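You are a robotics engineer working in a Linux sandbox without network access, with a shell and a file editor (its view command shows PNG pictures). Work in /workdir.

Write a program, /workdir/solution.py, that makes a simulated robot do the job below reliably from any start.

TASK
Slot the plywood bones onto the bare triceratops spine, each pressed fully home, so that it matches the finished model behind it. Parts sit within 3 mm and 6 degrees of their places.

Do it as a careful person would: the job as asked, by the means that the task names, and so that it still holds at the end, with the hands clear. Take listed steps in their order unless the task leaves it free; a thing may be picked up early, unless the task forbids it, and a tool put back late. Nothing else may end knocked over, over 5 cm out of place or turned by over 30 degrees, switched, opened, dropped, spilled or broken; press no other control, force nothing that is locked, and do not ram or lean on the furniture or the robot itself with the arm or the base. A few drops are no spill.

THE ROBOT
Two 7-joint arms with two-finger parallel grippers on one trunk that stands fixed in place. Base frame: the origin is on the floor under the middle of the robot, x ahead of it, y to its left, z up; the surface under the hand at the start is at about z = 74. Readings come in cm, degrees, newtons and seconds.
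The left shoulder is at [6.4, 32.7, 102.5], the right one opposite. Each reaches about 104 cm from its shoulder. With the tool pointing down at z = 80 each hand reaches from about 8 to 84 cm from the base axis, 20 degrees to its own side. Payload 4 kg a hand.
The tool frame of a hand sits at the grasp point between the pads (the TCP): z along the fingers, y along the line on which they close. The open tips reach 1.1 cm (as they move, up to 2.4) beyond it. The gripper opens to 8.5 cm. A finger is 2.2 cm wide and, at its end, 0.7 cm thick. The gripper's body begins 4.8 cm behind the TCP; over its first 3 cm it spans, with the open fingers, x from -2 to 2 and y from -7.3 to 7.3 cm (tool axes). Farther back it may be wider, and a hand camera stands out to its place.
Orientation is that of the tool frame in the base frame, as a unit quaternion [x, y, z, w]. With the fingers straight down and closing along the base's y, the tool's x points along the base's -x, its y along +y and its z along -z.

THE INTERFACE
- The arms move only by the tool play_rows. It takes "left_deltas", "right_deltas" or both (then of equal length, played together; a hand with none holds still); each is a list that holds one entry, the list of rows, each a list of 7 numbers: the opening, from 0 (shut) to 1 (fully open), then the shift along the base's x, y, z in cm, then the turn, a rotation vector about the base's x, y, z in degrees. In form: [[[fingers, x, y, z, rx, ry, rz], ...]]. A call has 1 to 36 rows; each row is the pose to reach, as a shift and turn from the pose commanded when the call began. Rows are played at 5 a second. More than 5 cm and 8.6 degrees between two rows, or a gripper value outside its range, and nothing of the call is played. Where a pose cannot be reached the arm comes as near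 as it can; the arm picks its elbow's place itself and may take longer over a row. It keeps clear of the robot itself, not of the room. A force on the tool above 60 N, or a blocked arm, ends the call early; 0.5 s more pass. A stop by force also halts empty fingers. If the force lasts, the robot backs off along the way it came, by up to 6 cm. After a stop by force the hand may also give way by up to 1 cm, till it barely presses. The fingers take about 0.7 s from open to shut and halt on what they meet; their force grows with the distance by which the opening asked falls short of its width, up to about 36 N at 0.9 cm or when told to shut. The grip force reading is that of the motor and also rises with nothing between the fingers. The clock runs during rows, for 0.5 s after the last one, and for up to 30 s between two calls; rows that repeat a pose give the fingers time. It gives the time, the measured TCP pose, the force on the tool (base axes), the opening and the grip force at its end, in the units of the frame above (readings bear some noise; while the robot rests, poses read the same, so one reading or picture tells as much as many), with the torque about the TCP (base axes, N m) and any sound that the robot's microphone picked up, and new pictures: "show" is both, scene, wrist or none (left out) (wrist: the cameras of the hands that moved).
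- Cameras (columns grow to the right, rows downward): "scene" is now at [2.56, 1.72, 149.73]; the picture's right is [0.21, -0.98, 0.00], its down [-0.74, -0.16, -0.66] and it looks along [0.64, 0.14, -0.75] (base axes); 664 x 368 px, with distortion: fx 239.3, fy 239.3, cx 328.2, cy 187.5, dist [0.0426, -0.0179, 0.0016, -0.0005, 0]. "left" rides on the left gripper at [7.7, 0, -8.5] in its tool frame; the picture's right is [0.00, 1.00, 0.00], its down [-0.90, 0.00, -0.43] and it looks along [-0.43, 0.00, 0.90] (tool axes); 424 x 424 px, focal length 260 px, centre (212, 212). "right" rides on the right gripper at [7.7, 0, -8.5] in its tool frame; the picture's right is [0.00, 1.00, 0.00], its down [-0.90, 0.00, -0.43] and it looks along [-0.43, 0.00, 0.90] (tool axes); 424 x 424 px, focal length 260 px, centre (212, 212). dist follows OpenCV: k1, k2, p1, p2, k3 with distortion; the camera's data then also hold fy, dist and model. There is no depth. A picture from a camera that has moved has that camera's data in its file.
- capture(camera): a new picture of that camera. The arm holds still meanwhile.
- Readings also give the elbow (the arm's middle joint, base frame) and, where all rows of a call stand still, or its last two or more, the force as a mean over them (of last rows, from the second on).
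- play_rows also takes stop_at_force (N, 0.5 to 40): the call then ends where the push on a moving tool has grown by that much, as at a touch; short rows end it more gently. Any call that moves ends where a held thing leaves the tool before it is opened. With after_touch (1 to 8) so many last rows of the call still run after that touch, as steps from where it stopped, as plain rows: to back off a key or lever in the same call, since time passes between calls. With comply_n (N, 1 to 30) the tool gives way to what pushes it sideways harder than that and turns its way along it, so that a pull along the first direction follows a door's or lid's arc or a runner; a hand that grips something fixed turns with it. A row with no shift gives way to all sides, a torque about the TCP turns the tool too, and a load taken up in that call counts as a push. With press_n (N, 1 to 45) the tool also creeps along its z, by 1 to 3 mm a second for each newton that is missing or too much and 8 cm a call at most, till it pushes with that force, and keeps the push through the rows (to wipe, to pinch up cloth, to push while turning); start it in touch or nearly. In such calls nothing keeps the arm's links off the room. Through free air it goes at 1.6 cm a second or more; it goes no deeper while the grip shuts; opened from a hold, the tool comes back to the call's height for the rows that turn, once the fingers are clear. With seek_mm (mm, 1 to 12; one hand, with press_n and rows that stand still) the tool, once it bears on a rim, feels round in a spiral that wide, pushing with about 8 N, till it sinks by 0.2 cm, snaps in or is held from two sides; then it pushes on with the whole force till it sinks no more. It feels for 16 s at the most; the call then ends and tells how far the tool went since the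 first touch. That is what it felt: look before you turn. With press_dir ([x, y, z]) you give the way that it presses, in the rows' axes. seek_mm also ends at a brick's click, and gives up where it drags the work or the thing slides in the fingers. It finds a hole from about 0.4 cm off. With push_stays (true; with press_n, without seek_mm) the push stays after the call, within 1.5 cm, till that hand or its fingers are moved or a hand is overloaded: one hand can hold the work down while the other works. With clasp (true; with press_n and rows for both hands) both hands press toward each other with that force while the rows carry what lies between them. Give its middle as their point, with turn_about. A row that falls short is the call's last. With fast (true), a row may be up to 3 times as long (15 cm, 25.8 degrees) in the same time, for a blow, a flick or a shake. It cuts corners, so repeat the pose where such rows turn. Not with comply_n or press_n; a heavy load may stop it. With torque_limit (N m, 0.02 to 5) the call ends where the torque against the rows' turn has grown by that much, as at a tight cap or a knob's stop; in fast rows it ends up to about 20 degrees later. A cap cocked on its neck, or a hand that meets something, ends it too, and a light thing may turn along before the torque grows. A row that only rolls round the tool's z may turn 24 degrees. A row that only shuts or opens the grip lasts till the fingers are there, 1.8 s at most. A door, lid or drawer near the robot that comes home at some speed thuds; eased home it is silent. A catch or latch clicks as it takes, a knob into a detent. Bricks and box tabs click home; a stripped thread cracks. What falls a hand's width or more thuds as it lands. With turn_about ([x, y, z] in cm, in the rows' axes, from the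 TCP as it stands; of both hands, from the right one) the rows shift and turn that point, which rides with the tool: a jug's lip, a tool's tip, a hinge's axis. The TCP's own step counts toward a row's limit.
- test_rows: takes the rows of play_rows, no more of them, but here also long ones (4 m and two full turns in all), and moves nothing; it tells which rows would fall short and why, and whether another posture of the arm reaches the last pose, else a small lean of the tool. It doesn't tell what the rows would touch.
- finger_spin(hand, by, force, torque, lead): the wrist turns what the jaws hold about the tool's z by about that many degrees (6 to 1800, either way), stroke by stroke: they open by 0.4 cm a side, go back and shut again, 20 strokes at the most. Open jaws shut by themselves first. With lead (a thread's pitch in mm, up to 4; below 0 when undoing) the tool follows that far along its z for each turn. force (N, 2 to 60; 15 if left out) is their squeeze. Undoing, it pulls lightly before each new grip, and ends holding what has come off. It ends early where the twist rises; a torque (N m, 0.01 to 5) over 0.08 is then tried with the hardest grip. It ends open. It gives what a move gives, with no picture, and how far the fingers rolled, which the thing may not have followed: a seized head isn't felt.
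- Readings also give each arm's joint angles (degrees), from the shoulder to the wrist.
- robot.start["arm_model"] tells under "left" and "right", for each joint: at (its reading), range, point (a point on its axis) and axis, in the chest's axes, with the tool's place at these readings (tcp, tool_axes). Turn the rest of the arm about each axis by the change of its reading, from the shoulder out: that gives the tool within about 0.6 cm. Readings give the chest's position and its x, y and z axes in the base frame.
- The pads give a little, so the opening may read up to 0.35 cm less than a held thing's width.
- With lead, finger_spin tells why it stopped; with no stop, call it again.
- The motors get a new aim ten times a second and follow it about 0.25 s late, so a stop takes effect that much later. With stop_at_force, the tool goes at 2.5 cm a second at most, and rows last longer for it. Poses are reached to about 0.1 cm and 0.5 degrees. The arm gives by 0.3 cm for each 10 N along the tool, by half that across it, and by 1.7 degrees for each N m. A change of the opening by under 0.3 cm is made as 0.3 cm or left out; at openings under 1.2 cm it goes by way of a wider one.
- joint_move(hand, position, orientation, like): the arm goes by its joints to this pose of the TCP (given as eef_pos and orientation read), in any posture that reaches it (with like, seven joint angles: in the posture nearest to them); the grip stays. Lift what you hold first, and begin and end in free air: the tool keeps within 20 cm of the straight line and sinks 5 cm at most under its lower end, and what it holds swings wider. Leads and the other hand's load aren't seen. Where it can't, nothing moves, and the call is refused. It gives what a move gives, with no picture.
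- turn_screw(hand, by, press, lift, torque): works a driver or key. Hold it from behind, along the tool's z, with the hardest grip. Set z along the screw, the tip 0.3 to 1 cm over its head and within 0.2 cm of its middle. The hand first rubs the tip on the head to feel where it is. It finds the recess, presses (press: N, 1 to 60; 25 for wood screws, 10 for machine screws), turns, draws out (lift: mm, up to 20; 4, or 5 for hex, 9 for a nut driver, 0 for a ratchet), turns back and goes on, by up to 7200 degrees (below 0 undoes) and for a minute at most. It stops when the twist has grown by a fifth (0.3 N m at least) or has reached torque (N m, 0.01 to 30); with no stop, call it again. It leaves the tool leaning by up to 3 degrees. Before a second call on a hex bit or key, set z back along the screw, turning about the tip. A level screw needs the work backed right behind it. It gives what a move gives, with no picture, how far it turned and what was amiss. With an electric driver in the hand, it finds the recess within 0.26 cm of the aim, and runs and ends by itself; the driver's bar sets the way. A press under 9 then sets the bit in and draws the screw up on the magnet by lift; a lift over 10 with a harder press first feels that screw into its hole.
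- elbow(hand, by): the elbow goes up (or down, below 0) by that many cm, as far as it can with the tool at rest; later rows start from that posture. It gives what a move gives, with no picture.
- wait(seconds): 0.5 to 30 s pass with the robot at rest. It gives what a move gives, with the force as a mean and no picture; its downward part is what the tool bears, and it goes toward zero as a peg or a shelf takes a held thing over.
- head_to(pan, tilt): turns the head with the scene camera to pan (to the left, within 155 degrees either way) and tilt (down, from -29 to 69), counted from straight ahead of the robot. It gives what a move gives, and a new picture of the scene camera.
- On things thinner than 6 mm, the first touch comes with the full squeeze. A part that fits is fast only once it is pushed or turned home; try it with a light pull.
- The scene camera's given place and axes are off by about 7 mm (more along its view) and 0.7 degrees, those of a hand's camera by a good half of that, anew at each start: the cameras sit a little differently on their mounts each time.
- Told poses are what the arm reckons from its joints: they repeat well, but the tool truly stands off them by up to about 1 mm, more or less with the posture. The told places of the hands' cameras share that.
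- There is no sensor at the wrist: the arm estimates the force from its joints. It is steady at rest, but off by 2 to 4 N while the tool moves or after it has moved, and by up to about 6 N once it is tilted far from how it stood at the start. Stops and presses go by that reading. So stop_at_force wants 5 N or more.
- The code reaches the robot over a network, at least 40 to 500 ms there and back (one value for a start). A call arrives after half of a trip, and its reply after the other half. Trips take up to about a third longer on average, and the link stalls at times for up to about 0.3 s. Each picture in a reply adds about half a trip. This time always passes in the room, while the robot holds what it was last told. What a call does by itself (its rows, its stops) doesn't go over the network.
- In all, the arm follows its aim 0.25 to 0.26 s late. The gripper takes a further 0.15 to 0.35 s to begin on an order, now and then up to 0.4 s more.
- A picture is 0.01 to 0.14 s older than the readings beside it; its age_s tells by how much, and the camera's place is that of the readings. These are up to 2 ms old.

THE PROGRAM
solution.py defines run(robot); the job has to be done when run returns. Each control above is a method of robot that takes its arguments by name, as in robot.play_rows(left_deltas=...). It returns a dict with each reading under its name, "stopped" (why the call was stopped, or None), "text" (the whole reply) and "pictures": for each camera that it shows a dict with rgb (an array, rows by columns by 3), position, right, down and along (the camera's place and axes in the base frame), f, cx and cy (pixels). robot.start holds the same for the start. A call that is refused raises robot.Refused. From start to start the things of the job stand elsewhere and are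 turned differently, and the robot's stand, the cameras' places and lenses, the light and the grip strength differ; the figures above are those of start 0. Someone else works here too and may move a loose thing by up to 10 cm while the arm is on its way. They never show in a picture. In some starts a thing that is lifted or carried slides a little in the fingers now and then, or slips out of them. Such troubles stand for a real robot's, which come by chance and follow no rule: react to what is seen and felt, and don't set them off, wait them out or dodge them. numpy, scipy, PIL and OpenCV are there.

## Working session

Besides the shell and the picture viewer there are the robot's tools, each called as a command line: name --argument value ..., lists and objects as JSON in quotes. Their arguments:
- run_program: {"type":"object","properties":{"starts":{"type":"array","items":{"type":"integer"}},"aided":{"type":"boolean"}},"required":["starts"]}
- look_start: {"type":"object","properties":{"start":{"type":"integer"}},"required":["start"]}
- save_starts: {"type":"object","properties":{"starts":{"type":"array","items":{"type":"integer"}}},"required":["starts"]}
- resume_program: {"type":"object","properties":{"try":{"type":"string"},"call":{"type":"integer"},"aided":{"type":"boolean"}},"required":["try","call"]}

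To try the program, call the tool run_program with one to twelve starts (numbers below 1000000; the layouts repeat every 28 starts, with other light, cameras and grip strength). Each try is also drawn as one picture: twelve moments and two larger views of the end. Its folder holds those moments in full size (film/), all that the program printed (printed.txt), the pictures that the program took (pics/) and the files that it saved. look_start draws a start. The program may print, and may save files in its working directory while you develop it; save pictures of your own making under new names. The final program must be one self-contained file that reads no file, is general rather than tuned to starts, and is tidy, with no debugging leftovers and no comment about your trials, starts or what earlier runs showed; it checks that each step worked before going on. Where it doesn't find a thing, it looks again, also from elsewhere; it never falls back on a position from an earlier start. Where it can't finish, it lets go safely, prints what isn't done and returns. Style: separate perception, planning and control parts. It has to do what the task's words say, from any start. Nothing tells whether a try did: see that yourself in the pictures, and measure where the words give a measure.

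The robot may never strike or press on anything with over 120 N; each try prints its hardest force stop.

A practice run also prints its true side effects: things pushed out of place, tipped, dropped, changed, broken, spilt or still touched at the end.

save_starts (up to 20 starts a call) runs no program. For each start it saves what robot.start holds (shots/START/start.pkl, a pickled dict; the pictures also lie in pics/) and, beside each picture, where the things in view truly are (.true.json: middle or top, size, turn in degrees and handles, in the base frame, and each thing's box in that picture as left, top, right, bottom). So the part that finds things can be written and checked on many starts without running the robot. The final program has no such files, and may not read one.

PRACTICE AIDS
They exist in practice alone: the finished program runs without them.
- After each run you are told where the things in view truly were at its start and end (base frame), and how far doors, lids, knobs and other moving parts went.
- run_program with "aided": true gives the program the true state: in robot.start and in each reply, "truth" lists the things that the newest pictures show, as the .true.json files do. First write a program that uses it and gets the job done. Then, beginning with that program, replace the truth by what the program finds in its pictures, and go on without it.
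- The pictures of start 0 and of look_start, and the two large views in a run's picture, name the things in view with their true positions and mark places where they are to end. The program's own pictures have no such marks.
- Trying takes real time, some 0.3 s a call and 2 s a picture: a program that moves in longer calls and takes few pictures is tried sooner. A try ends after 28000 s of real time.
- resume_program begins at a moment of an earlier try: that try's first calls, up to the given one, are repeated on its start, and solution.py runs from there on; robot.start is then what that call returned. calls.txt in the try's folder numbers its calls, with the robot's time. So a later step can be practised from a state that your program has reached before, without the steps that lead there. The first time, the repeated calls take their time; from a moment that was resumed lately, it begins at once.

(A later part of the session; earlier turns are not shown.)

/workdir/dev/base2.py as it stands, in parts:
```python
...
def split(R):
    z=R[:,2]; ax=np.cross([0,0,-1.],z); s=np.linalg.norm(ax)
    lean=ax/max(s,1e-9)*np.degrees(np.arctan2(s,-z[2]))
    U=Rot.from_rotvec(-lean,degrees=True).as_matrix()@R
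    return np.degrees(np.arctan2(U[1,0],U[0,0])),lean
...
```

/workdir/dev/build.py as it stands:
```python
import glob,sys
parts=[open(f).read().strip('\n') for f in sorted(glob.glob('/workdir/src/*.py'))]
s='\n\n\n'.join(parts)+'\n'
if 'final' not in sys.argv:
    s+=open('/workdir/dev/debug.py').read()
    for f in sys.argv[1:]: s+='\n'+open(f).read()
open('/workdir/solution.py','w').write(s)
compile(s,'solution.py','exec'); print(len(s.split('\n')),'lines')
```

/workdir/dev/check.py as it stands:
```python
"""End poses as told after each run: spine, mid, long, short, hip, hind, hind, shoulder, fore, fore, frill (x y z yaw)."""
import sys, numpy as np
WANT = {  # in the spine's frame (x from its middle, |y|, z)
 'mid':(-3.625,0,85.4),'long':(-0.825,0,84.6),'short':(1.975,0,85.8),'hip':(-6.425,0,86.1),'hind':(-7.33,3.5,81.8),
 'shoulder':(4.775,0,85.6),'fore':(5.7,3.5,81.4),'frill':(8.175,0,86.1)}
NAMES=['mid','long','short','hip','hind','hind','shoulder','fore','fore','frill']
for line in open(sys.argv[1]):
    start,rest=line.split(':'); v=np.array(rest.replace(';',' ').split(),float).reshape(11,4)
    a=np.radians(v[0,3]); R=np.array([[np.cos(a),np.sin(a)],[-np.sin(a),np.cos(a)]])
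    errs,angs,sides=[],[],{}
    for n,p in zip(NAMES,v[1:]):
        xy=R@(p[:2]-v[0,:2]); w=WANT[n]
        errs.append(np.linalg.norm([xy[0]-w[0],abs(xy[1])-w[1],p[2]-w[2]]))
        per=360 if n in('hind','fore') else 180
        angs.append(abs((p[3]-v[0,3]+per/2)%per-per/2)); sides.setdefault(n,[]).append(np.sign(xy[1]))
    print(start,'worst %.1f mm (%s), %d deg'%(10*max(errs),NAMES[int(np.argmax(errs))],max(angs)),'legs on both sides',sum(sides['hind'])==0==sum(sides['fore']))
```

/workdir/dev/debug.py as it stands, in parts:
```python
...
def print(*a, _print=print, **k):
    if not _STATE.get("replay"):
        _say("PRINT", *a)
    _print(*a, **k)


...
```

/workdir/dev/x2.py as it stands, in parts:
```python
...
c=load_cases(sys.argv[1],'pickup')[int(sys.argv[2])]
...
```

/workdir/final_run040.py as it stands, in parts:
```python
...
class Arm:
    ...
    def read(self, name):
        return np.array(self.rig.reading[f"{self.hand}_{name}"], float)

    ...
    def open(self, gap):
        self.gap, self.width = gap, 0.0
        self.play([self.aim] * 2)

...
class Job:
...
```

```bash
cd /workdir && cmp solution.py final_run040.py && echo same && cat > dev/end040.txt <<'EOF'
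211: 61.6 -7.6 80.8 -76; 60.7 -4.2 85.4 -75; 61.4 -6.9 84.6 -75; 62.1 -9.6 85.8 -75; 60.0 -1.5 86.1 -75; 63.2 0.2 81.8 -76; 56.4 -1.5 81.8 -76; 62.8 -12.3 85.6 -75; 59.7 -14.2 81.4 -75; 66.5 -12.3 81.4 -75; 63.7 -15.6 86.1 104
212: 59.7 -12.2 80.8 156; 63.0 -13.7 85.4 156; 60.4 -12.5 84.6 -24; 57.9 -11.4 85.8 -24; 65.5 -14.8 86.1 156; 64.9 -18.4 81.8 156; 67.7 -12.0 81.8 156; 55.3 -10.2 85.6 156; 53.0 -13.0 81.4 156; 55.9 -6.6 81.4 156; 52.2 -8.8 86.1 156
213: 51.7 -4.2 80.8 -26; 48.5 -2.7 85.4 154; 51.0 -3.9 84.6 -26; 53.5 -5.1 85.8 154; 45.9 -1.5 86.1 154; 43.7 -4.3 81.8 -26; 46.7 2.1 81.8 -26; 56.1 -6.3 85.6 -26; 55.4 -9.9 81.4 -25; 58.4 -3.6 81.4 -25; 59.1 -7.8 86.1 155
214: 57.2 -15.2 80.8 -155; 60.4 -13.7 85.4 -155; 57.9 -14.9 84.6 -155; 55.3 -16.1 85.8 -155; 62.9 -12.5 86.1 -155; 62.2 -9.0 81.8 -155; 65.2 -15.3 81.8 -155; 52.8 -17.2 85.6 -155; 50.4 -14.5 81.4 -155; 53.4 -20.8 81.4 -155; 49.7 -18.7 86.1 -155
215: 68.0 -2.4 80.8 -127; 70.2 0.4 85.4 52; 68.5 -1.8 84.6 52; 66.7 -4.0 85.8 52; 71.9 2.6 86.1 52; 75.2 1.2 81.8 -128; 69.6 5.5 81.8 -127; 65.0 -6.2 85.6 52; 61.7 -4.8 81.4 -128; 67.2 -9.1 81.4 -128; 63.0 -8.9 86.1 52
216: 65.3 0.3 80.8 -102; 66.0 3.8 85.4 78; 65.4 1.1 84.6 78; 64.8 -1.7 85.8 78; 66.6 6.5 86.1 78; 63.4 8.1 81.8 -102; 70.2 6.6 81.8 -103; 64.2 -4.4 85.6 78; 60.6 -4.6 81.4 -102; 67.5 -6.1 81.4 -102; 63.5 -7.7 86.1 78
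217: 62.6 -4.7 80.8 99; 63.2 -8.2 85.4 -81; 62.7 -5.4 84.6 -81; 62.3 -2.6 85.8 -81; 63.6 -10.9 86.1 -81; 67.2 -11.3 81.8 99; 60.3 -12.3 81.8 99; 61.9 0.1 85.6 -81; 65.2 1.6 81.4 99; 58.3 0.5 81.4 99; 61.3 3.5 86.1 -81
218: 51.9 10.3 80.8 -123; 53.8 13.3 85.4 57; 52.3 10.9 84.6 58; 50.8 8.6 85.8 58; 55.3 15.6 86.1 56; 52.9 18.3 81.8 -123; 58.7 14.3 81.9 -124; 49.3 6.2 85.6 57; 45.8 7.3 81.4 -123; 51.7 3.5 81.4 -123; 47.4 3.3 86.1 57
219: 65.4 -0.9 80.8 62; 63.7 -4.0 85.4 62; 65.0 -1.5 84.6 62; 66.3 1.0 85.8 62; 62.4 -6.5 86.1 62; 65.1 -8.9 81.8 62; 58.9 -5.6 81.8 62; 67.6 3.4 85.6 62; 71.2 2.6 81.4 62; 65.0 5.9 81.4 62; 69.2 6.4 86.1 62
220: 57.8 -1.8 80.8 143; 60.6 -3.9 85.4 143; 58.4 -2.2 84.6 143; 56.2 -0.5 85.8 143; 62.9 -5.6 86.1 143; 65.7 -3.3 81.8 143; 61.4 -8.9 81.8 143; 53.9 1.2 85.6 143; 55.3 4.5 81.4 143; 51.1 -1.1 81.4 143; 51.2 3.2 86.1 143
221: 48.3 -6.2 80.8 174; 51.9 -6.6 85.4 174; 49.1 -6.3 84.6 174; 46.3 -6.0 85.8 174; 54.6 -6.9 86.1 174; 55.1 -10.4 81.8 174; 55.8 -3.5 81.8 174; 43.5 -5.7 85.6 174; 42.2 -9.1 81.4 174; 42.9 -2.1 81.4 174; 40.1 -5.3 86.1 174
222: 66.3 1.8 80.8 -153; 69.4 3.4 85.4 -153; 67.0 2.1 84.6 -153; 64.5 0.8 85.8 -153; 71.9 4.7 86.1 -153; 74.3 1.9 81.8 -153; 71.1 8.2 81.8 -153; 62.0 -0.4 85.6 -153; 62.7 -4.0 81.4 -153; 59.5 2.2 81.4 -153; 58.9 -2.0 86.1 -153
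EOF
python3 dev/check.py dev/end040.txt; ls runs/040_start218; for s in 212 215 218; do echo == $s; cat runs/040_start$s/printed.txt; done; head -5 runs/040_start218/calls.txt
```

```text
same
211 worst 2.5 mm (fore), 1 deg legs on both sides True
212 worst 1.2 mm (hind), 0 deg legs on both sides True
213 worst 2.1 mm (hind), 1 deg legs on both sides True
214 worst 1.8 mm (hind), 0 deg legs on both sides True
215 worst 1.7 mm (fore), 1 deg legs on both sides True
216 worst 1.5 mm (hind), 1 deg legs on both sides True
217 worst 1.9 mm (hind), 0 deg legs on both sides True
218 worst 2.9 mm (hind), 1 deg legs on both sides True
219 worst 1.6 mm (short), 0 deg legs on both sides True
220 worst 1.8 mm (hind), 0 deg legs on both sides True
221 worst 1.6 mm (hind), 0 deg legs on both sides True
222 worst 1.9 mm (fore), 0 deg legs on both sides True
calls.txt
film
film.png
pics
printed.txt
solution.py
== 212
hind leg: the grasp does not suit its seat
== 215
hind leg: the grasp does not suit its seat
hind leg: the grasp does not suit its seat
== 218
hind leg: it is not seen to be home
1 1.3 s play_rows
2 10.0 s joint_move
3 18.2 s joint_move
4 19.7 s head_to
5 23.7 s play_rows
```

View /workdir/runs/040_start218/film.png

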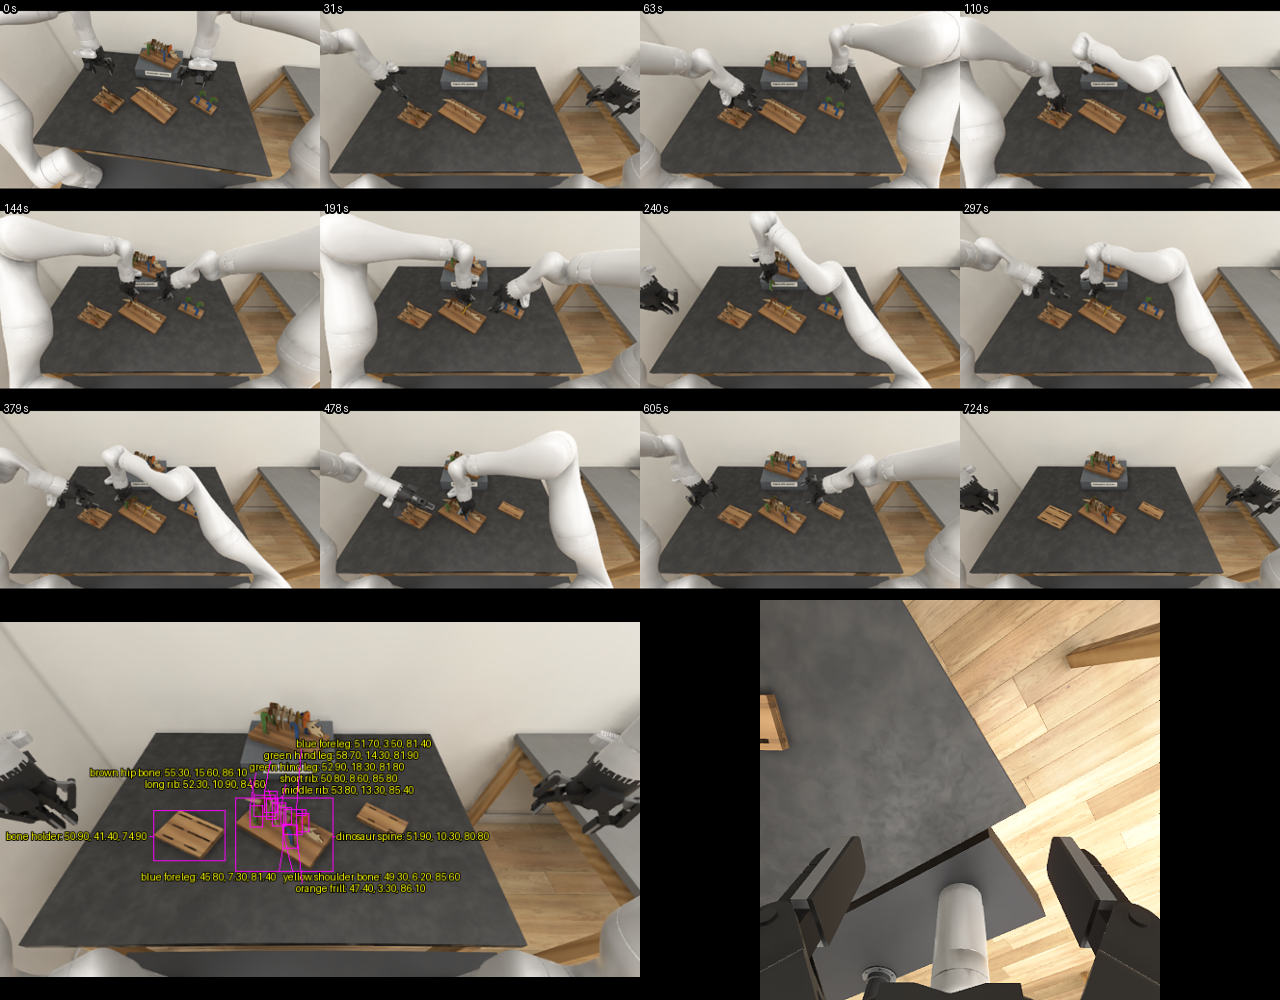

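```bash
cd /workdir && cat > dev/stats.py <<'EOF'
import sys, numpy as np, glob
NAMES=['mid','long','short','hip','hind','hind','shoulder','fore','fore','frill']
acc={}
for f in sorted(glob.glob('dev/end0*.txt')):
  for line in open(f):
    if ':' not in line: continue
    start,rest=line.split(':'); v=np.array(rest.replace(';',' ').split(),float).reshape(11,4)
    a=np.radians(v[0,3]); R=np.array([[np.cos(a),np.sin(a)],[-np.sin(a),np.cos(a)]])
    for n,p in zip(NAMES,v[1:]):
        xy=R@(p[:2]-v[0,:2]); acc.setdefault(n,[]).append((xy[0],abs(xy[1]) if n in('hind','fore') else xy[1],p[2],int(start)))
for n,a in acc.items():
    a=np.array(a); m=np.median(a[:,:3],0); e=np.linalg.norm(a[:,:3]-m,axis=1); k=np.argsort(-e)[:3]
    print(n,len(a),'mean',a[:,:3].mean(0).round(3),'sd',a[:,:3].std(0).round(3),'worst',[(int(a[i,3]),round(10*e[i],1)) for i in k])
EOF
python3 dev/stats.py; ls shots | head -3; ls shots/$(ls shots | head -1)/pics; python3 - <<'EOF'
import json,glob
f=sorted(glob.glob('/workdir/shots/*/pics/*scene*.true.json'))[0]
print(f); print(open(f).read()[:2500])
EOF
grep -n "capture\|head_to" runs/040_start218/calls.txt | sed -n 20,60p; ls runs/040_start218/pics | head -100 | tr '\n' ' '
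```

```text
mid 60 mean [-3.555e+00 -2.000e-02  8.540e+01] sd [0.047 0.047 0.   ] worst [(146, np.float64(1.3)), (1070, np.float64(1.3)), (1036, np.float64(1.1))]
long 60 mean [-7.56e-01 -1.40e-02  8.46e+01] sd [0.035 0.042 0.   ] worst [(219, np.float64(0.9)), (157, np.float64(0.9)), (1013, np.float64(0.9))]
short 60 mean [ 2.043e+00 -1.000e-02  8.580e+01] sd [0.046 0.045 0.   ] worst [(143, np.float64(1.1)), (171, np.float64(1.1)), (219, np.float64(1.1))]
hip 60 mean [-6.352e+00 -1.500e-02  8.610e+01] sd [0.041 0.055 0.   ] worst [(156, np.float64(1.3)), (159, np.float64(1.2)), (215, np.float64(1.2))]
hind 120 mean [-7.217  3.501 81.801] sd [0.048 0.05  0.009] worst [(218, np.float64(1.9)), (1078, np.float64(1.6)), (185, np.float64(1.5))]
shoulder 60 mean [ 4.837e+00 -9.000e-03  8.560e+01] sd [0.04  0.047 0.   ] worst [(143, np.float64(1.1)), (171, np.float64(1.1)), (159, np.float64(0.9))]
fore 120 mean [ 5.798  3.496 81.4  ] sd [0.05  0.046 0.   ] worst [(211, np.float64(1.6)), (211, np.float64(1.3)), (157, np.float64(1.3))]
frill 60 mean [8.253e+00 3.000e-03 8.610e+01] sd [0.043 0.052 0.   ] worst [(153, np.float64(1.3)), (181, np.float64(1.3)), (216, np.float64(1.1))]
0
1
10
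000_left.json
000_left.png
000_left.true.json
000_right.json
000_right.png
000_right.true.json
000_scene.json
000_scene.png
000_scene.true.json
/workdir/shots/0/pics/000_scene.true.json
{"time_s": 0.0, "things": [{"name": "dinosaur spine", "centre": [68.0, 10.4, 80.8], "size": [31.1, 14.0, 13.6], "yaw": -164.0, "tilt": 0, "foot_top_z": [74.0, 87.6], "box": [324, 150, 366, 221]}, {"name": "middle rib", "centre": [66.2, 39.8, 78.1], "size": [0.6, 5.3, 6.9], "yaw": 160.0, "tilt": 0, "foot_top_z": [74.7, 81.6], "box": [267, 168, 278, 181]}, {"name": "long rib", "centre": [70.5, 38.9, 78.9], "size": [0.6, 5.9, 8.5], "yaw": 160.0, "tilt": 0, "foot_top_z": [74.7, 83.2], "box": [271, 158, 284, 174]}, {"name": "short rib", "centre": [62.0, 41.3, 77.4], "size": [0.6, 4.5, 5.5], "yaw": 160.0, "tilt": 0, "foot_top_z": [74.7, 80.2], "box": [261, 177, 271, 188]}, {"name": "brown hip bone", "centre": [67.2, 30.0, 77.3], "size": [0.6, 9.0, 5.3], "yaw": 160.0, "tilt": 0, "foot_top_z": [74.7, 80.0], "box": [287, 173, 306, 185]}, {"name": "green hind leg", "centre": [64.5, -10.8, 79.6], "size": [4.8, 0.6, 9.8], "yaw": -94.0, "tilt": 0, "foot_top_z": [74.7, 84.5], "box": [389, 187, 407, 202]}, {"name": "green hind leg", "centre": [64.0, -18.8, 79.6], "size": [4.8, 0.6, 9.8], "yaw": -94.0, "tilt": 0, "foot_top_z": [74.7, 84.5], "box": [410, 192, 430, 207]}, {"name": "yellow shoulder bone", "centre": [63.1, 31.5, 77.3], "size": [0.6, 9.0, 5.3], "yaw": 160.0, "tilt": 0, "foot_top_z": [74.7, 80.0], "box": [281, 179, 299, 192]}, {"name": "blue foreleg", "centre": [59.6, -10.4, 79.3], "size": [4.6, 0.6, 9.2], "yaw": -94.0, "tilt": 0, "foot_top_z": [74.7, 83.9], "box": [391, 198, 402, 214]}, {"name": "blue foreleg", "centre": [59.0, -18.4, 79.3], "size": [4.6, 0.6, 9.2], "yaw": -94.0, "tilt": 0, "foot_top_z":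 [74.7, 83.9], "box": [413, 203, 425, 219]}, {"name": "orange frill", "centre": [58.8, 32.5, 77.7], "size": [0.6, 6.0, 6.1], "yaw": 160.0, "tilt": 0, "foot_top_z": [74.7, 80.8], "box": [277, 184, 289, 198]}, {"name": "leg holder", "centre": [61.8, -14.6, 74.9], "size": [16.0, 7.8, 1.8], "yaw": -94.0, "tilt": 0, "foot_top_z": [74.0, 75.8], "box": [382, 198, 429, 226]}, {"name": "bone holder", "centre": [64.5, 35.2, 74.9], "size": [19.0, 11.6, 1.8], "yaw": -110.0, "tilt": 0, "foot_top_z": [74.0, 75.8], "box": [256, 167, 309, 204]}]}
59:59 191.3 s capture
60:60 191.9 s capture
68:68 207.9 s capture
71:71 216.8 s capture
79:79 244.1 s capture
80:80 244.6 s capture
82:82 252.8 s capture
83:83 253.3 s capture
95:95 276.5 s capture
107:107 300.0 s capture
111:111 312.5 s capture
113:113 318.1 s capture
116:116 329.2 s capture
120:120 347.6 s capture
127:127 370.9 s capture
128:128 371.4 s capture
130:130 379.5 s capture
131:131 380.0 s capture
138:138 395.0 s capture
140:140 400.0 s capture
147:147 420.0 s capture
148:148 420.6 s capture
150:150 428.7 s capture
151:151 429.2 s capture
158:158 444.3 s capture
160:160 448.2 s capture
167:167 469.3 s capture
168:168 469.9 s capture
170:170 478.2 s capture
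171:171 478.7 s capture
178:178 493.9 s capture
180:180 499.2 s capture
188:188 526.7 s capture
189:189 527.2 s capture
191:191 533.8 s capture
192:192 534.4 s capture
199:199 548.7 s capture
201:201 554.3 s capture
208:208 574.8 s capture
209:209 575.4 s capture
211:211 582.5 s capture
000_left.json 000_left.png 000_right.json 000_right.png 000_scene.json 000_scene.png 006_scene.json 006_scene.png 008_left.json 008_left.png 011_left.json 011_left.png 014_left.json 014_left.png 018_left.json 018_left.png 021_right.json 021_right.png 024_right.json 024_right.png 026_right.json 026_right.png 029_right.json 029_right.png 033_right.json 033_right.png 036_left.json 036_left.png 048_left.json 048_left.png 049_right.json 049_right.png 052_left.json 052_left.png 053_right.json 053_right.png 061_right.json 061_right.png 064_left.json 064_left.png 074_left.json 074_left.png 075_right.json 075_right.png 078_left.json 078_left.png 079_right.json 079_right.png 088_right.json 088_right.png 092_right.json 092_right.png 102_right.json 102_right.png 103_left.json 103_left.png 106_right.json 106_right.png 107_left.json 107_left.png 120_left.json 120_left.png 134_left.json 134_left.png 138_left.json 138_left.png 141_left.json 141_left.png 144_left.json 144_left.png 149_right.json 149_right.png 157_right.json 157_right.png 158_left.json 158_left.png 161_right.json 161_right.png 162_left.json 162_left.png 169_left.json 169_left.png 172_right.json 172_right.png 179_right.json 179_right.png 180_left.json 180_left.png 183_right.json 183_right.png 184_left.json 184_left.png 191_left.json 191_left.png 193_right.json 193_right.png 201_right.json 201_right.png 202_left.json 202_left.png 
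```

```bash
cd /workdir && python3 - <<'EOF'
import re
s=open('dev/check.py').read()
s=s.replace("""'mid':(-3.625,0,85.4),'long':(-0.825,0,84.6),'short':(1.975,0,85.8),'hip':(-6.425,0,86.1),'hind':(-7.33,3.5,81.8),
 'shoulder':(4.775,0,85.6),'fore':(5.7,3.5,81.4),'frill':(8.175,0,86.1)}""","""'mid':(-3.555,0,85.4),'long':(-0.755,0,84.6),'short':(2.045,0,85.8),'hip':(-6.355,0,86.1),'hind':(-7.26,3.5,81.8),
 'shoulder':(4.845,0,85.6),'fore':(5.775,3.5,81.4),'frill':(8.245,0,86.1)}""")
open('dev/check.py','w').write(s)
import cv2,numpy as np
names=['106_right','107_left','120_left','134_left','138_left','141_left']
ims=[cv2.resize(cv2.imread(f'runs/040_start218/pics/{n}.png'),None,fx=1.3,fy=1.3,interpolation=cv2.INTER_CUBIC) for n in names]
for im,n in zip(ims,names): cv2.putText(im,n,(8,24),0,0.8,(0,0,255),2)
cv2.imwrite('v/m218.png',np.vstack([np.hstack(ims[:3]),np.hstack(ims[3:])]))
EOF
python3 dev/check.py dev/end040.txt; sed -n 76,125p runs/040_start218/calls.txt | tr '\n' ';'; tail -2 runs/040_start218/calls.txt
```

```text
211 worst 1.8 mm (fore), 1 deg legs on both sides True
212 worst 0.8 mm (mid), 0 deg legs on both sides True
213 worst 1.5 mm (hind), 1 deg legs on both sides True
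214 worst 1.1 mm (hind), 0 deg legs on both sides True
215 worst 1.2 mm (fore), 1 deg legs on both sides True
216 worst 1.1 mm (frill), 1 deg legs on both sides True
217 worst 1.2 mm (hind), 0 deg legs on both sides True
218 worst 2.3 mm (hind), 1 deg legs on both sides True
219 worst 1.1 mm (short), 0 deg legs on both sides True
220 worst 1.1 mm (hind), 0 deg legs on both sides True
221 worst 0.9 mm (hind), 0 deg legs on both sides True
222 worst 1.2 mm (fore), 0 deg legs on both sides True
76 233.9 s play_rows;77 239.6 s play_rows;78 243.7 s play_rows;79 244.1 s capture;80 244.6 s capture;81 252.4 s play_rows;82 252.8 s capture;83 253.3 s capture;84 259.3 s play_rows;85 260.5 s play_rows;86 261.8 s play_rows;87 263.1 s play_rows;88 264.4 s play_rows;89 265.6 s play_rows;90 267.0 s play_rows;91 268.2 s play_rows;92 271.6 s play_rows;93 273.3 s play_rows;94 276.2 s play_rows;95 276.5 s capture;96 280.6 s play_rows;97 282.2 s play_rows;98 284.6 s play_rows;99 287.0 s play_rows;100 289.6 s play_rows;101 290.9 s play_rows;102 292.2 s play_rows;103 293.4 s play_rows;104 294.7 s play_rows;105 297.2 s play_rows;106 299.6 s play_rows;107 300.0 s capture;108 303.2 s play_rows;109 307.7 s play_rows;110 312.1 s play_rows;111 312.5 s capture;112 317.6 s play_rows;113 318.1 s capture;114 325.6 s play_rows;115 328.8 s play_rows;116 329.2 s capture;117 337.8 s play_rows;118 342.5 s joint_move;119 347.1 s play_rows;120 347.6 s capture;121 350.7 s play_rows;122 357.2 s play_rows;123 359.1 s play_rows;124 361.0 s play_rows;125 366.6 s play_rows;263 720.6 s play_rows
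264 724.3 s play_rows
```

View /workdir/v/m218.png

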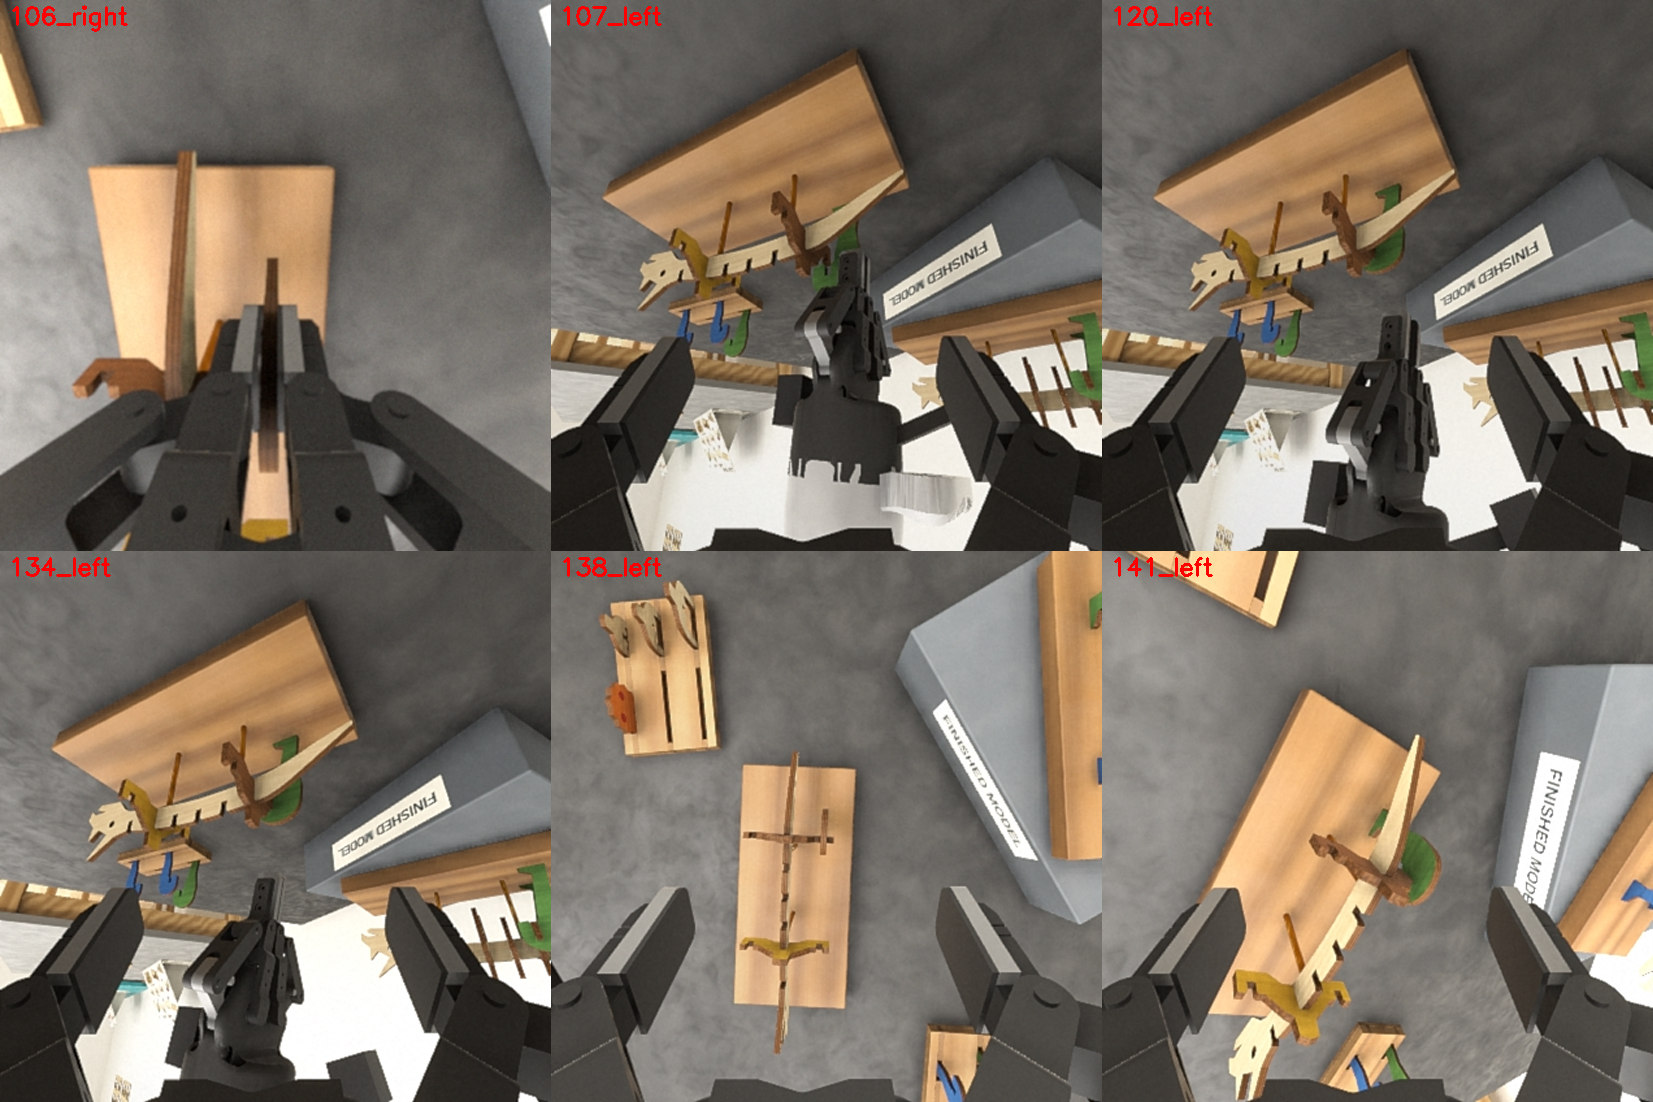

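```bash
cd /workdir && cat > solution.py <<'EOF'
def run(robot):
    reply = robot.head_to(pan=10, tilt=48)
    for thing in reply["truth"]:
        print({k: thing[k] for k in ("name", "centre", "yaw", "tilt", "foot_top_z")})
EOF
```

```text
(no output)
```

resume_program --try "040_start218" --call 264 --aided true

```text
start 218: the program ran to its end; ended at 726 s after 1 calls; force stops 0; side effects: none; picture: runs/041_start218/film.png
truly, at the start (base frame, cm): dinosaur spine middle [51.9, 10.3, 80.8], turned -123.0 degrees; middle rib middle [53.1, 45.7, 78.1], turned 155.0 degrees; long rib middle [57.3, 44.5, 78.9], turned 155.0 degrees; short rib middle [49.1, 47.6, 77.4], turned 155.0 degrees; brown hip bone middle [53.3, 35.9, 77.3], turned 155.0 degrees; green hind leg middle [60.4, -21.9, 79.6], turned -124.0 degrees; green hind leg middle [55.9, -28.5, 79.6], turned -124.0 degrees; yellow shoulder bone middle [49.3, 37.8, 77.3], turned 155.0 degrees; blue foreleg middle [56.3, -19.0, 79.3], turned -124.0 degrees; blue foreleg middle [51.8, -25.7, 79.3], turned -124.0 degrees; orange frill middle [45.1, 39.2, 77.7], turned 155.0 degrees; bone holder middle [51.0, 41.4, 74.9], turned -115.0 degrees; leg holder middle [56.1, -23.7, 74.9], turned -124.0 degrees
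truly, at the end (base frame, cm): dinosaur spine middle [51.9, 10.3, 80.8], turned -123.0 degrees; middle rib middle [53.8, 13.3, 85.4], turned 57.0 degrees; long rib middle [52.3, 10.9, 84.6], turned 58.0 degrees; short rib middle [50.8, 8.6, 85.8], turned 58.0 degrees; brown hip bone middle [55.3, 15.6, 86.1], turned 56.0 degrees; green hind leg middle [52.9, 18.3, 81.8], turned -123.0 degrees; green hind leg middle [58.7, 14.3, 81.9], turned -124.0 degrees; yellow shoulder bone middle [49.3, 6.2, 85.6], turned 57.0 degrees; blue foreleg middle [45.8, 7.3, 81.4], turned -123.0 degrees; blue foreleg middle [51.7, 3.5, 81.4], turned -123.0 degrees; orange frill middle [47.4, 3.3, 86.1], turned 57.0 degrees; bone holder middle [50.9, 41.4, 74.9], turned -115.0 degrees
{'name': 'dinosaur spine', 'centre': [51.9, 10.3, 80.8], 'yaw': -123.0, 'tilt': 0, 'foot_top_z': [74.0, 87.6]}
{'name': 'middle rib', 'centre': [53.8, 13.3, 85.4], 'yaw': 57.0, 'tilt': 0, 'foot_top_z': [82.0, 88.9]}
{'name': 'long rib', 'centre': [52.3, 10.9, 84.6], 'yaw': 58.0, 'tilt': 0, 'foot_top_z': [80.4, 88.9]}
{'name': 'short rib', 'centre': [50.8, 8.6, 85.8], 'yaw': 58.0, 'tilt': 0, 'foot_top_z': [83.1, 88.6]}
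{'name': 'brown hip bone', 'centre': [55.3, 15.6, 86.1], 'yaw': 56.0, 'tilt': 0, 'foot_top_z': [83.5, 88.8]}
{'name': 'green hind leg', 'centre': [52.9, 18.3, 81.8], 'yaw': -123.0, 'tilt': 0, 'foot_top_z': [76.9, 86.7]}
{'name': 'green hind leg', 'centre': [58.7, 14.3, 81.9], 'yaw': -124.0, 'tilt': 2, 'foot_top_z': [76.9, 86.9]}
{'name': 'yellow shoulder bone', 'centre': [49.3, 6.2, 85.6], 'yaw': 57.0, 'tilt': 0, 'foot_top_z': [83.0, 88.3]}
{'name': 'blue foreleg', 'centre': [45.8, 7.3, 81.4], 'yaw': -123.0, 'tilt': 0, 'foot_top_z': [76.9, 86.0]}
{'name': 'blue foreleg', 'centre': [51.7, 3.5, 81.4], 'yaw': -123.0, 'tilt': 0, 'foot_top_z': [76.9, 86.0]}
{'name': 'orange frill', 'centre': [47.4, 3.3, 86.1], 'yaw': 57.0, 'tilt': 0, 'foot_top_z': [83.1, 89.2]}
{'name': 'bone holder', 'centre': [50.9, 41.4, 74.9], 'yaw': -115.0, 'tilt': 0, 'foot_top_z': [74.0, 75.8]}
```

```bash
cd /workdir && cp final_run040.py solution.py && wc -l solution.py
```

```text
2755 solution.py
```

```bash
cd /workdir && cmp solution.py final_run040.py && for s in 212 215; do echo == $s; ls runs/040_start$s/pics | grep png | sed 's/.png//' | tr '\n' ' '; echo; done
```

```text
== 212
000_left 000_right 000_scene 005_scene 007_left 011_left 014_left 016_left 019_right 022_right 024_right 027_right 033_right 036_right 045_right 046_left 049_right 050_left 060_left 064_left 074_left 075_right 078_left 079_right 089_right 092_right 102_right 103_left 108_right 110_left 113_left 123_left 125_right 127_right 138_right 139_left 142_right 143_left 149_left 152_right 160_right 161_left 163_right 164_left 172_left 174_right 182_right 183_left 185_right 186_left 194_left 196_right 205_right 206_left 209_right 210_left 217_left 220_right 228_right 229_left 231_right 232_left 241_left 243_left 254_left 255_right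 258_left 259_right 267_right 270_left 279_left 280_right 282_left 283_right 291_right 293_left 302_left 303_right 306_left 307_right 314_right 
== 215
000_left 000_right 000_scene 005_scene 007_left 011_left 014_left 017_left 020_right 023_right 025_right 028_right 034_right 037_left 049_left 050_right 053_left 054_right 064_right 066_left 077_left 078_right 081_left 082_right 090_right 094_right 104_right 105_left 112_right 115_left 117_left 127_left 129_right 131_right 143_right 144_left 151_right 153_left 156_left 166_left 168_right 170_right 181_right 182_left 185_right 186_left 199_left 201_right 210_right 211_left 213_right 214_left 222_left 224_right 231_right 232_left 235_right 236_left 244_left 246_right 255_right 256_left 258_right 259_left 268_left 270_left 279_left 280_right 282_left 283_right 293_right 295_left 302_left 303_right 305_left 306_right 316_right 318_left 326_left 327_right 329_left 330_right 337_right 339_left 348_left 349_right 351_left 352_right 361_right 
```

View /workdir/runs/040_start215/film.png

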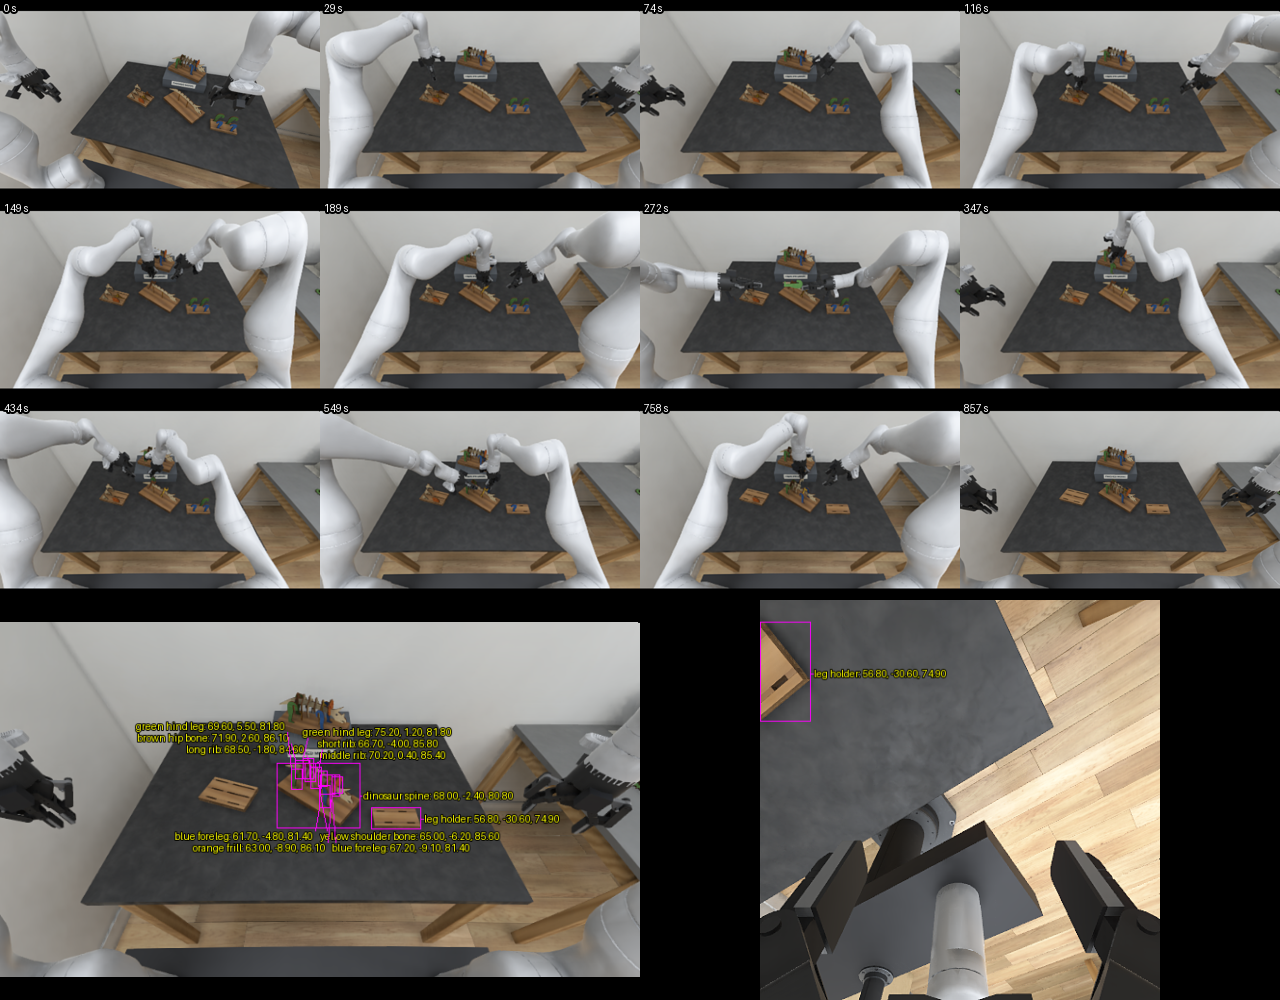

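```bash
cd /workdir && python3 - <<'EOF'
import cv2,numpy as np
names=[(215,'105_left'),(215,'144_left'),(215,'182_left'),(212,'103_left'),(212,'139_left'),(212,'161_left')]
ims=[cv2.resize(cv2.imread(f'runs/040_start{s}/pics/{n}.png')[100:330,100:330],None,fx=2.3,fy=2.3,interpolation=cv2.INTER_CUBIC) for s,n in names]
for im,n in zip(ims,names): cv2.putText(im,f'{n[0]} {n[1]}',(8,24),0,0.8,(0,0,255),2)
cv2.imwrite('v/m215.png',np.vstack([np.hstack(ims[:3]),np.hstack(ims[3:])]))
EOF
```

```text
(no output)
```

View /workdir/v/m215.png

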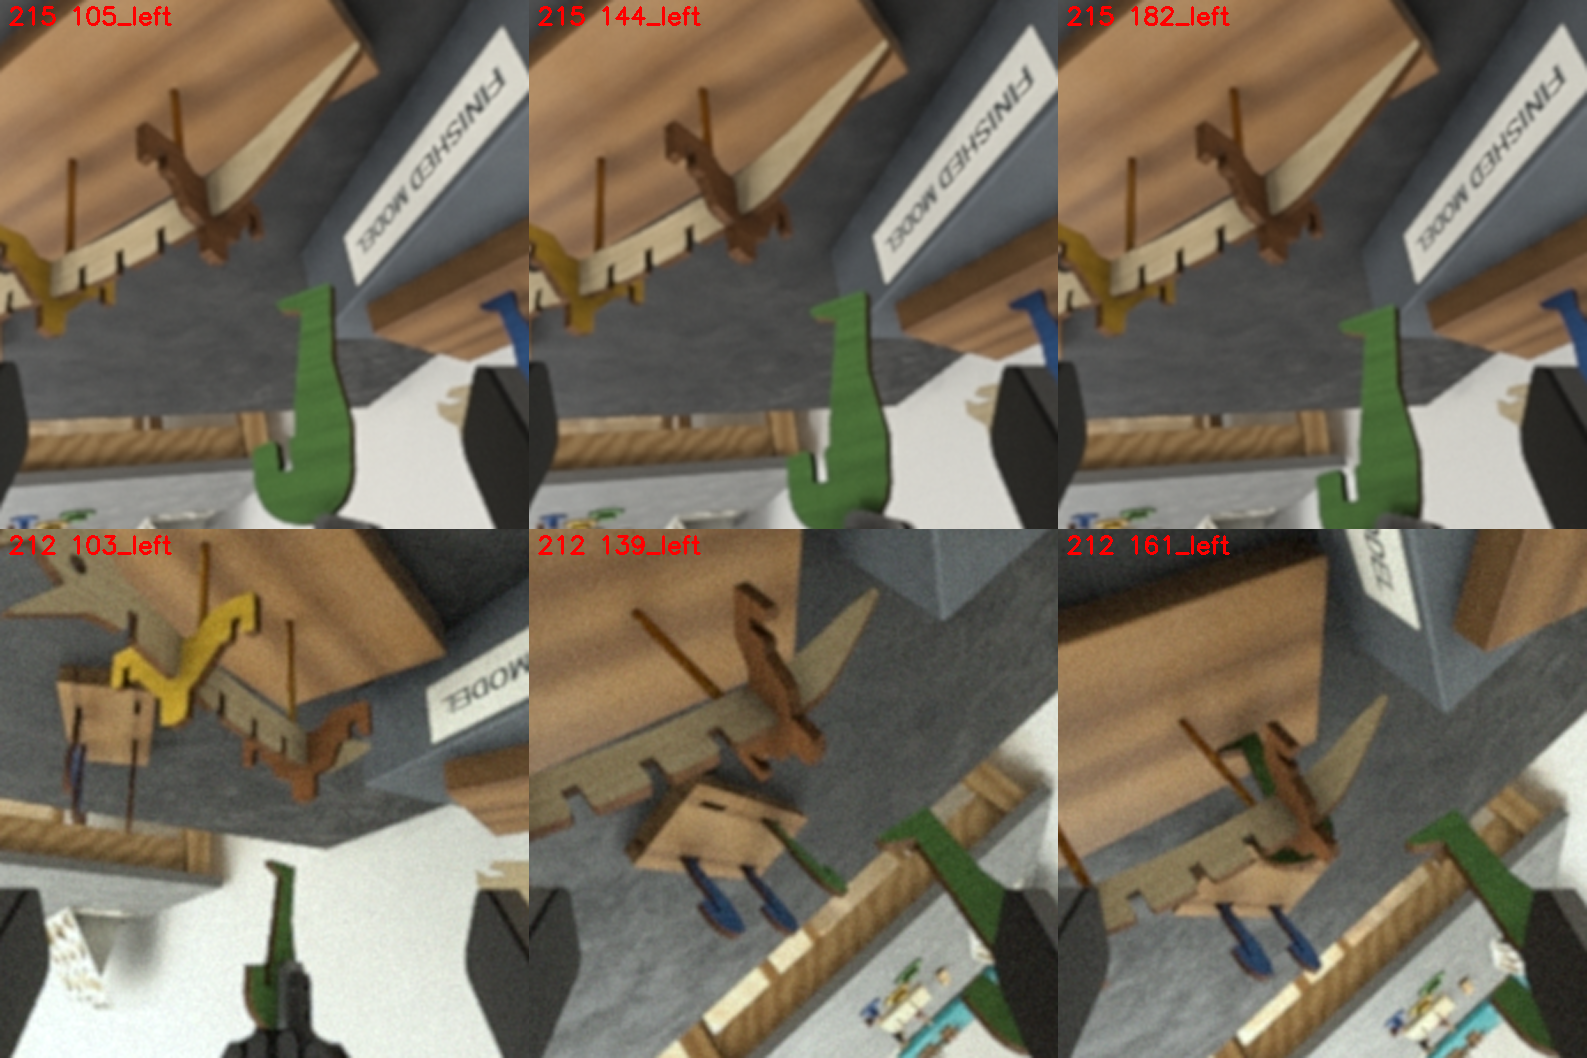

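```bash
cd /workdir && python3 - <<'EOF'
import json
for s,names in ((215,('104_right','143_right','181_right','105_left','144_left','182_left')),):
    for n in names:
        d=json.load(open(f'runs/040_start{s}/pics/{n}.json')); print(s,n,d.get('position'),d.get('along'))
EOF
cat > dev/d7.py <<'EOF'
# practice only: notes which lines have run
import sys as _sys
_HIT, _ME, _run7 = set(), Job.run.__code__.co_filename, run


def _line7(code, line):
    if code.co_filename == _ME:
        _HIT.add(line)
    return _sys.monitoring.DISABLE


def run(robot):
    _sys.monitoring.use_tool_id(4, "lines")
    _sys.monitoring.register_callback(4, _sys.monitoring.events.LINE, _line7)
    _sys.monitoring.set_events(4, _sys.monitoring.events.LINE)
    try:
        _run7(robot)
    finally:
        open("lines.txt", "w").write(" ".join(map(str, sorted(_HIT))))
EOF
cat > dev/cover.py <<'EOF'
"""python3 dev/cover.py FINAL_FILE: lines inside functions that no practice run has reached."""
import sys,glob,types
src=open(sys.argv[1]).read(); lines=src.split('\n'); hit=set()
files=glob.glob('/workdir/runs/*/lines.txt')
for f in files: hit|=set(map(int,open(f).read().split()))
want=set()
def walk(c,inside):
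    if inside: want.update(l for _,_,l in c.co_lines() if l and l!=c.co_firstlineno)
    for k in c.co_consts:
        if isinstance(k,types.CodeType): walk(k,bool(k.co_flags&2))
walk(compile(src,'s','exec'),False)
miss=sorted(want-hit); print(len(files),'runs;',len(miss),'of',len(want),'lines never run')
for l in miss: print(l,lines[l-1].strip()[:110])
EOF
python3 dev/build.py dev/d2.py dev/d7.py
```

```text
215 104_right [77.64, 5.08, 113.06] [-0.0114, -0.0508, -0.9987]
215 143_right [77.83, 5.12, 113.03] [-0.0149, -0.0556, -0.9984]
215 181_right [77.74, 5.17, 113.08] [-0.0143, -0.0569, -0.9983]
215 105_left [64.51, 24.88, 103.01] [0.3285, -0.7907, -0.5166]
215 144_left [64.52, 24.9, 103.05] [0.3281, -0.7918, -0.5151]
215 182_left [64.49, 24.87, 102.97] [0.326, -0.7932, -0.5143]
3030 lines
```

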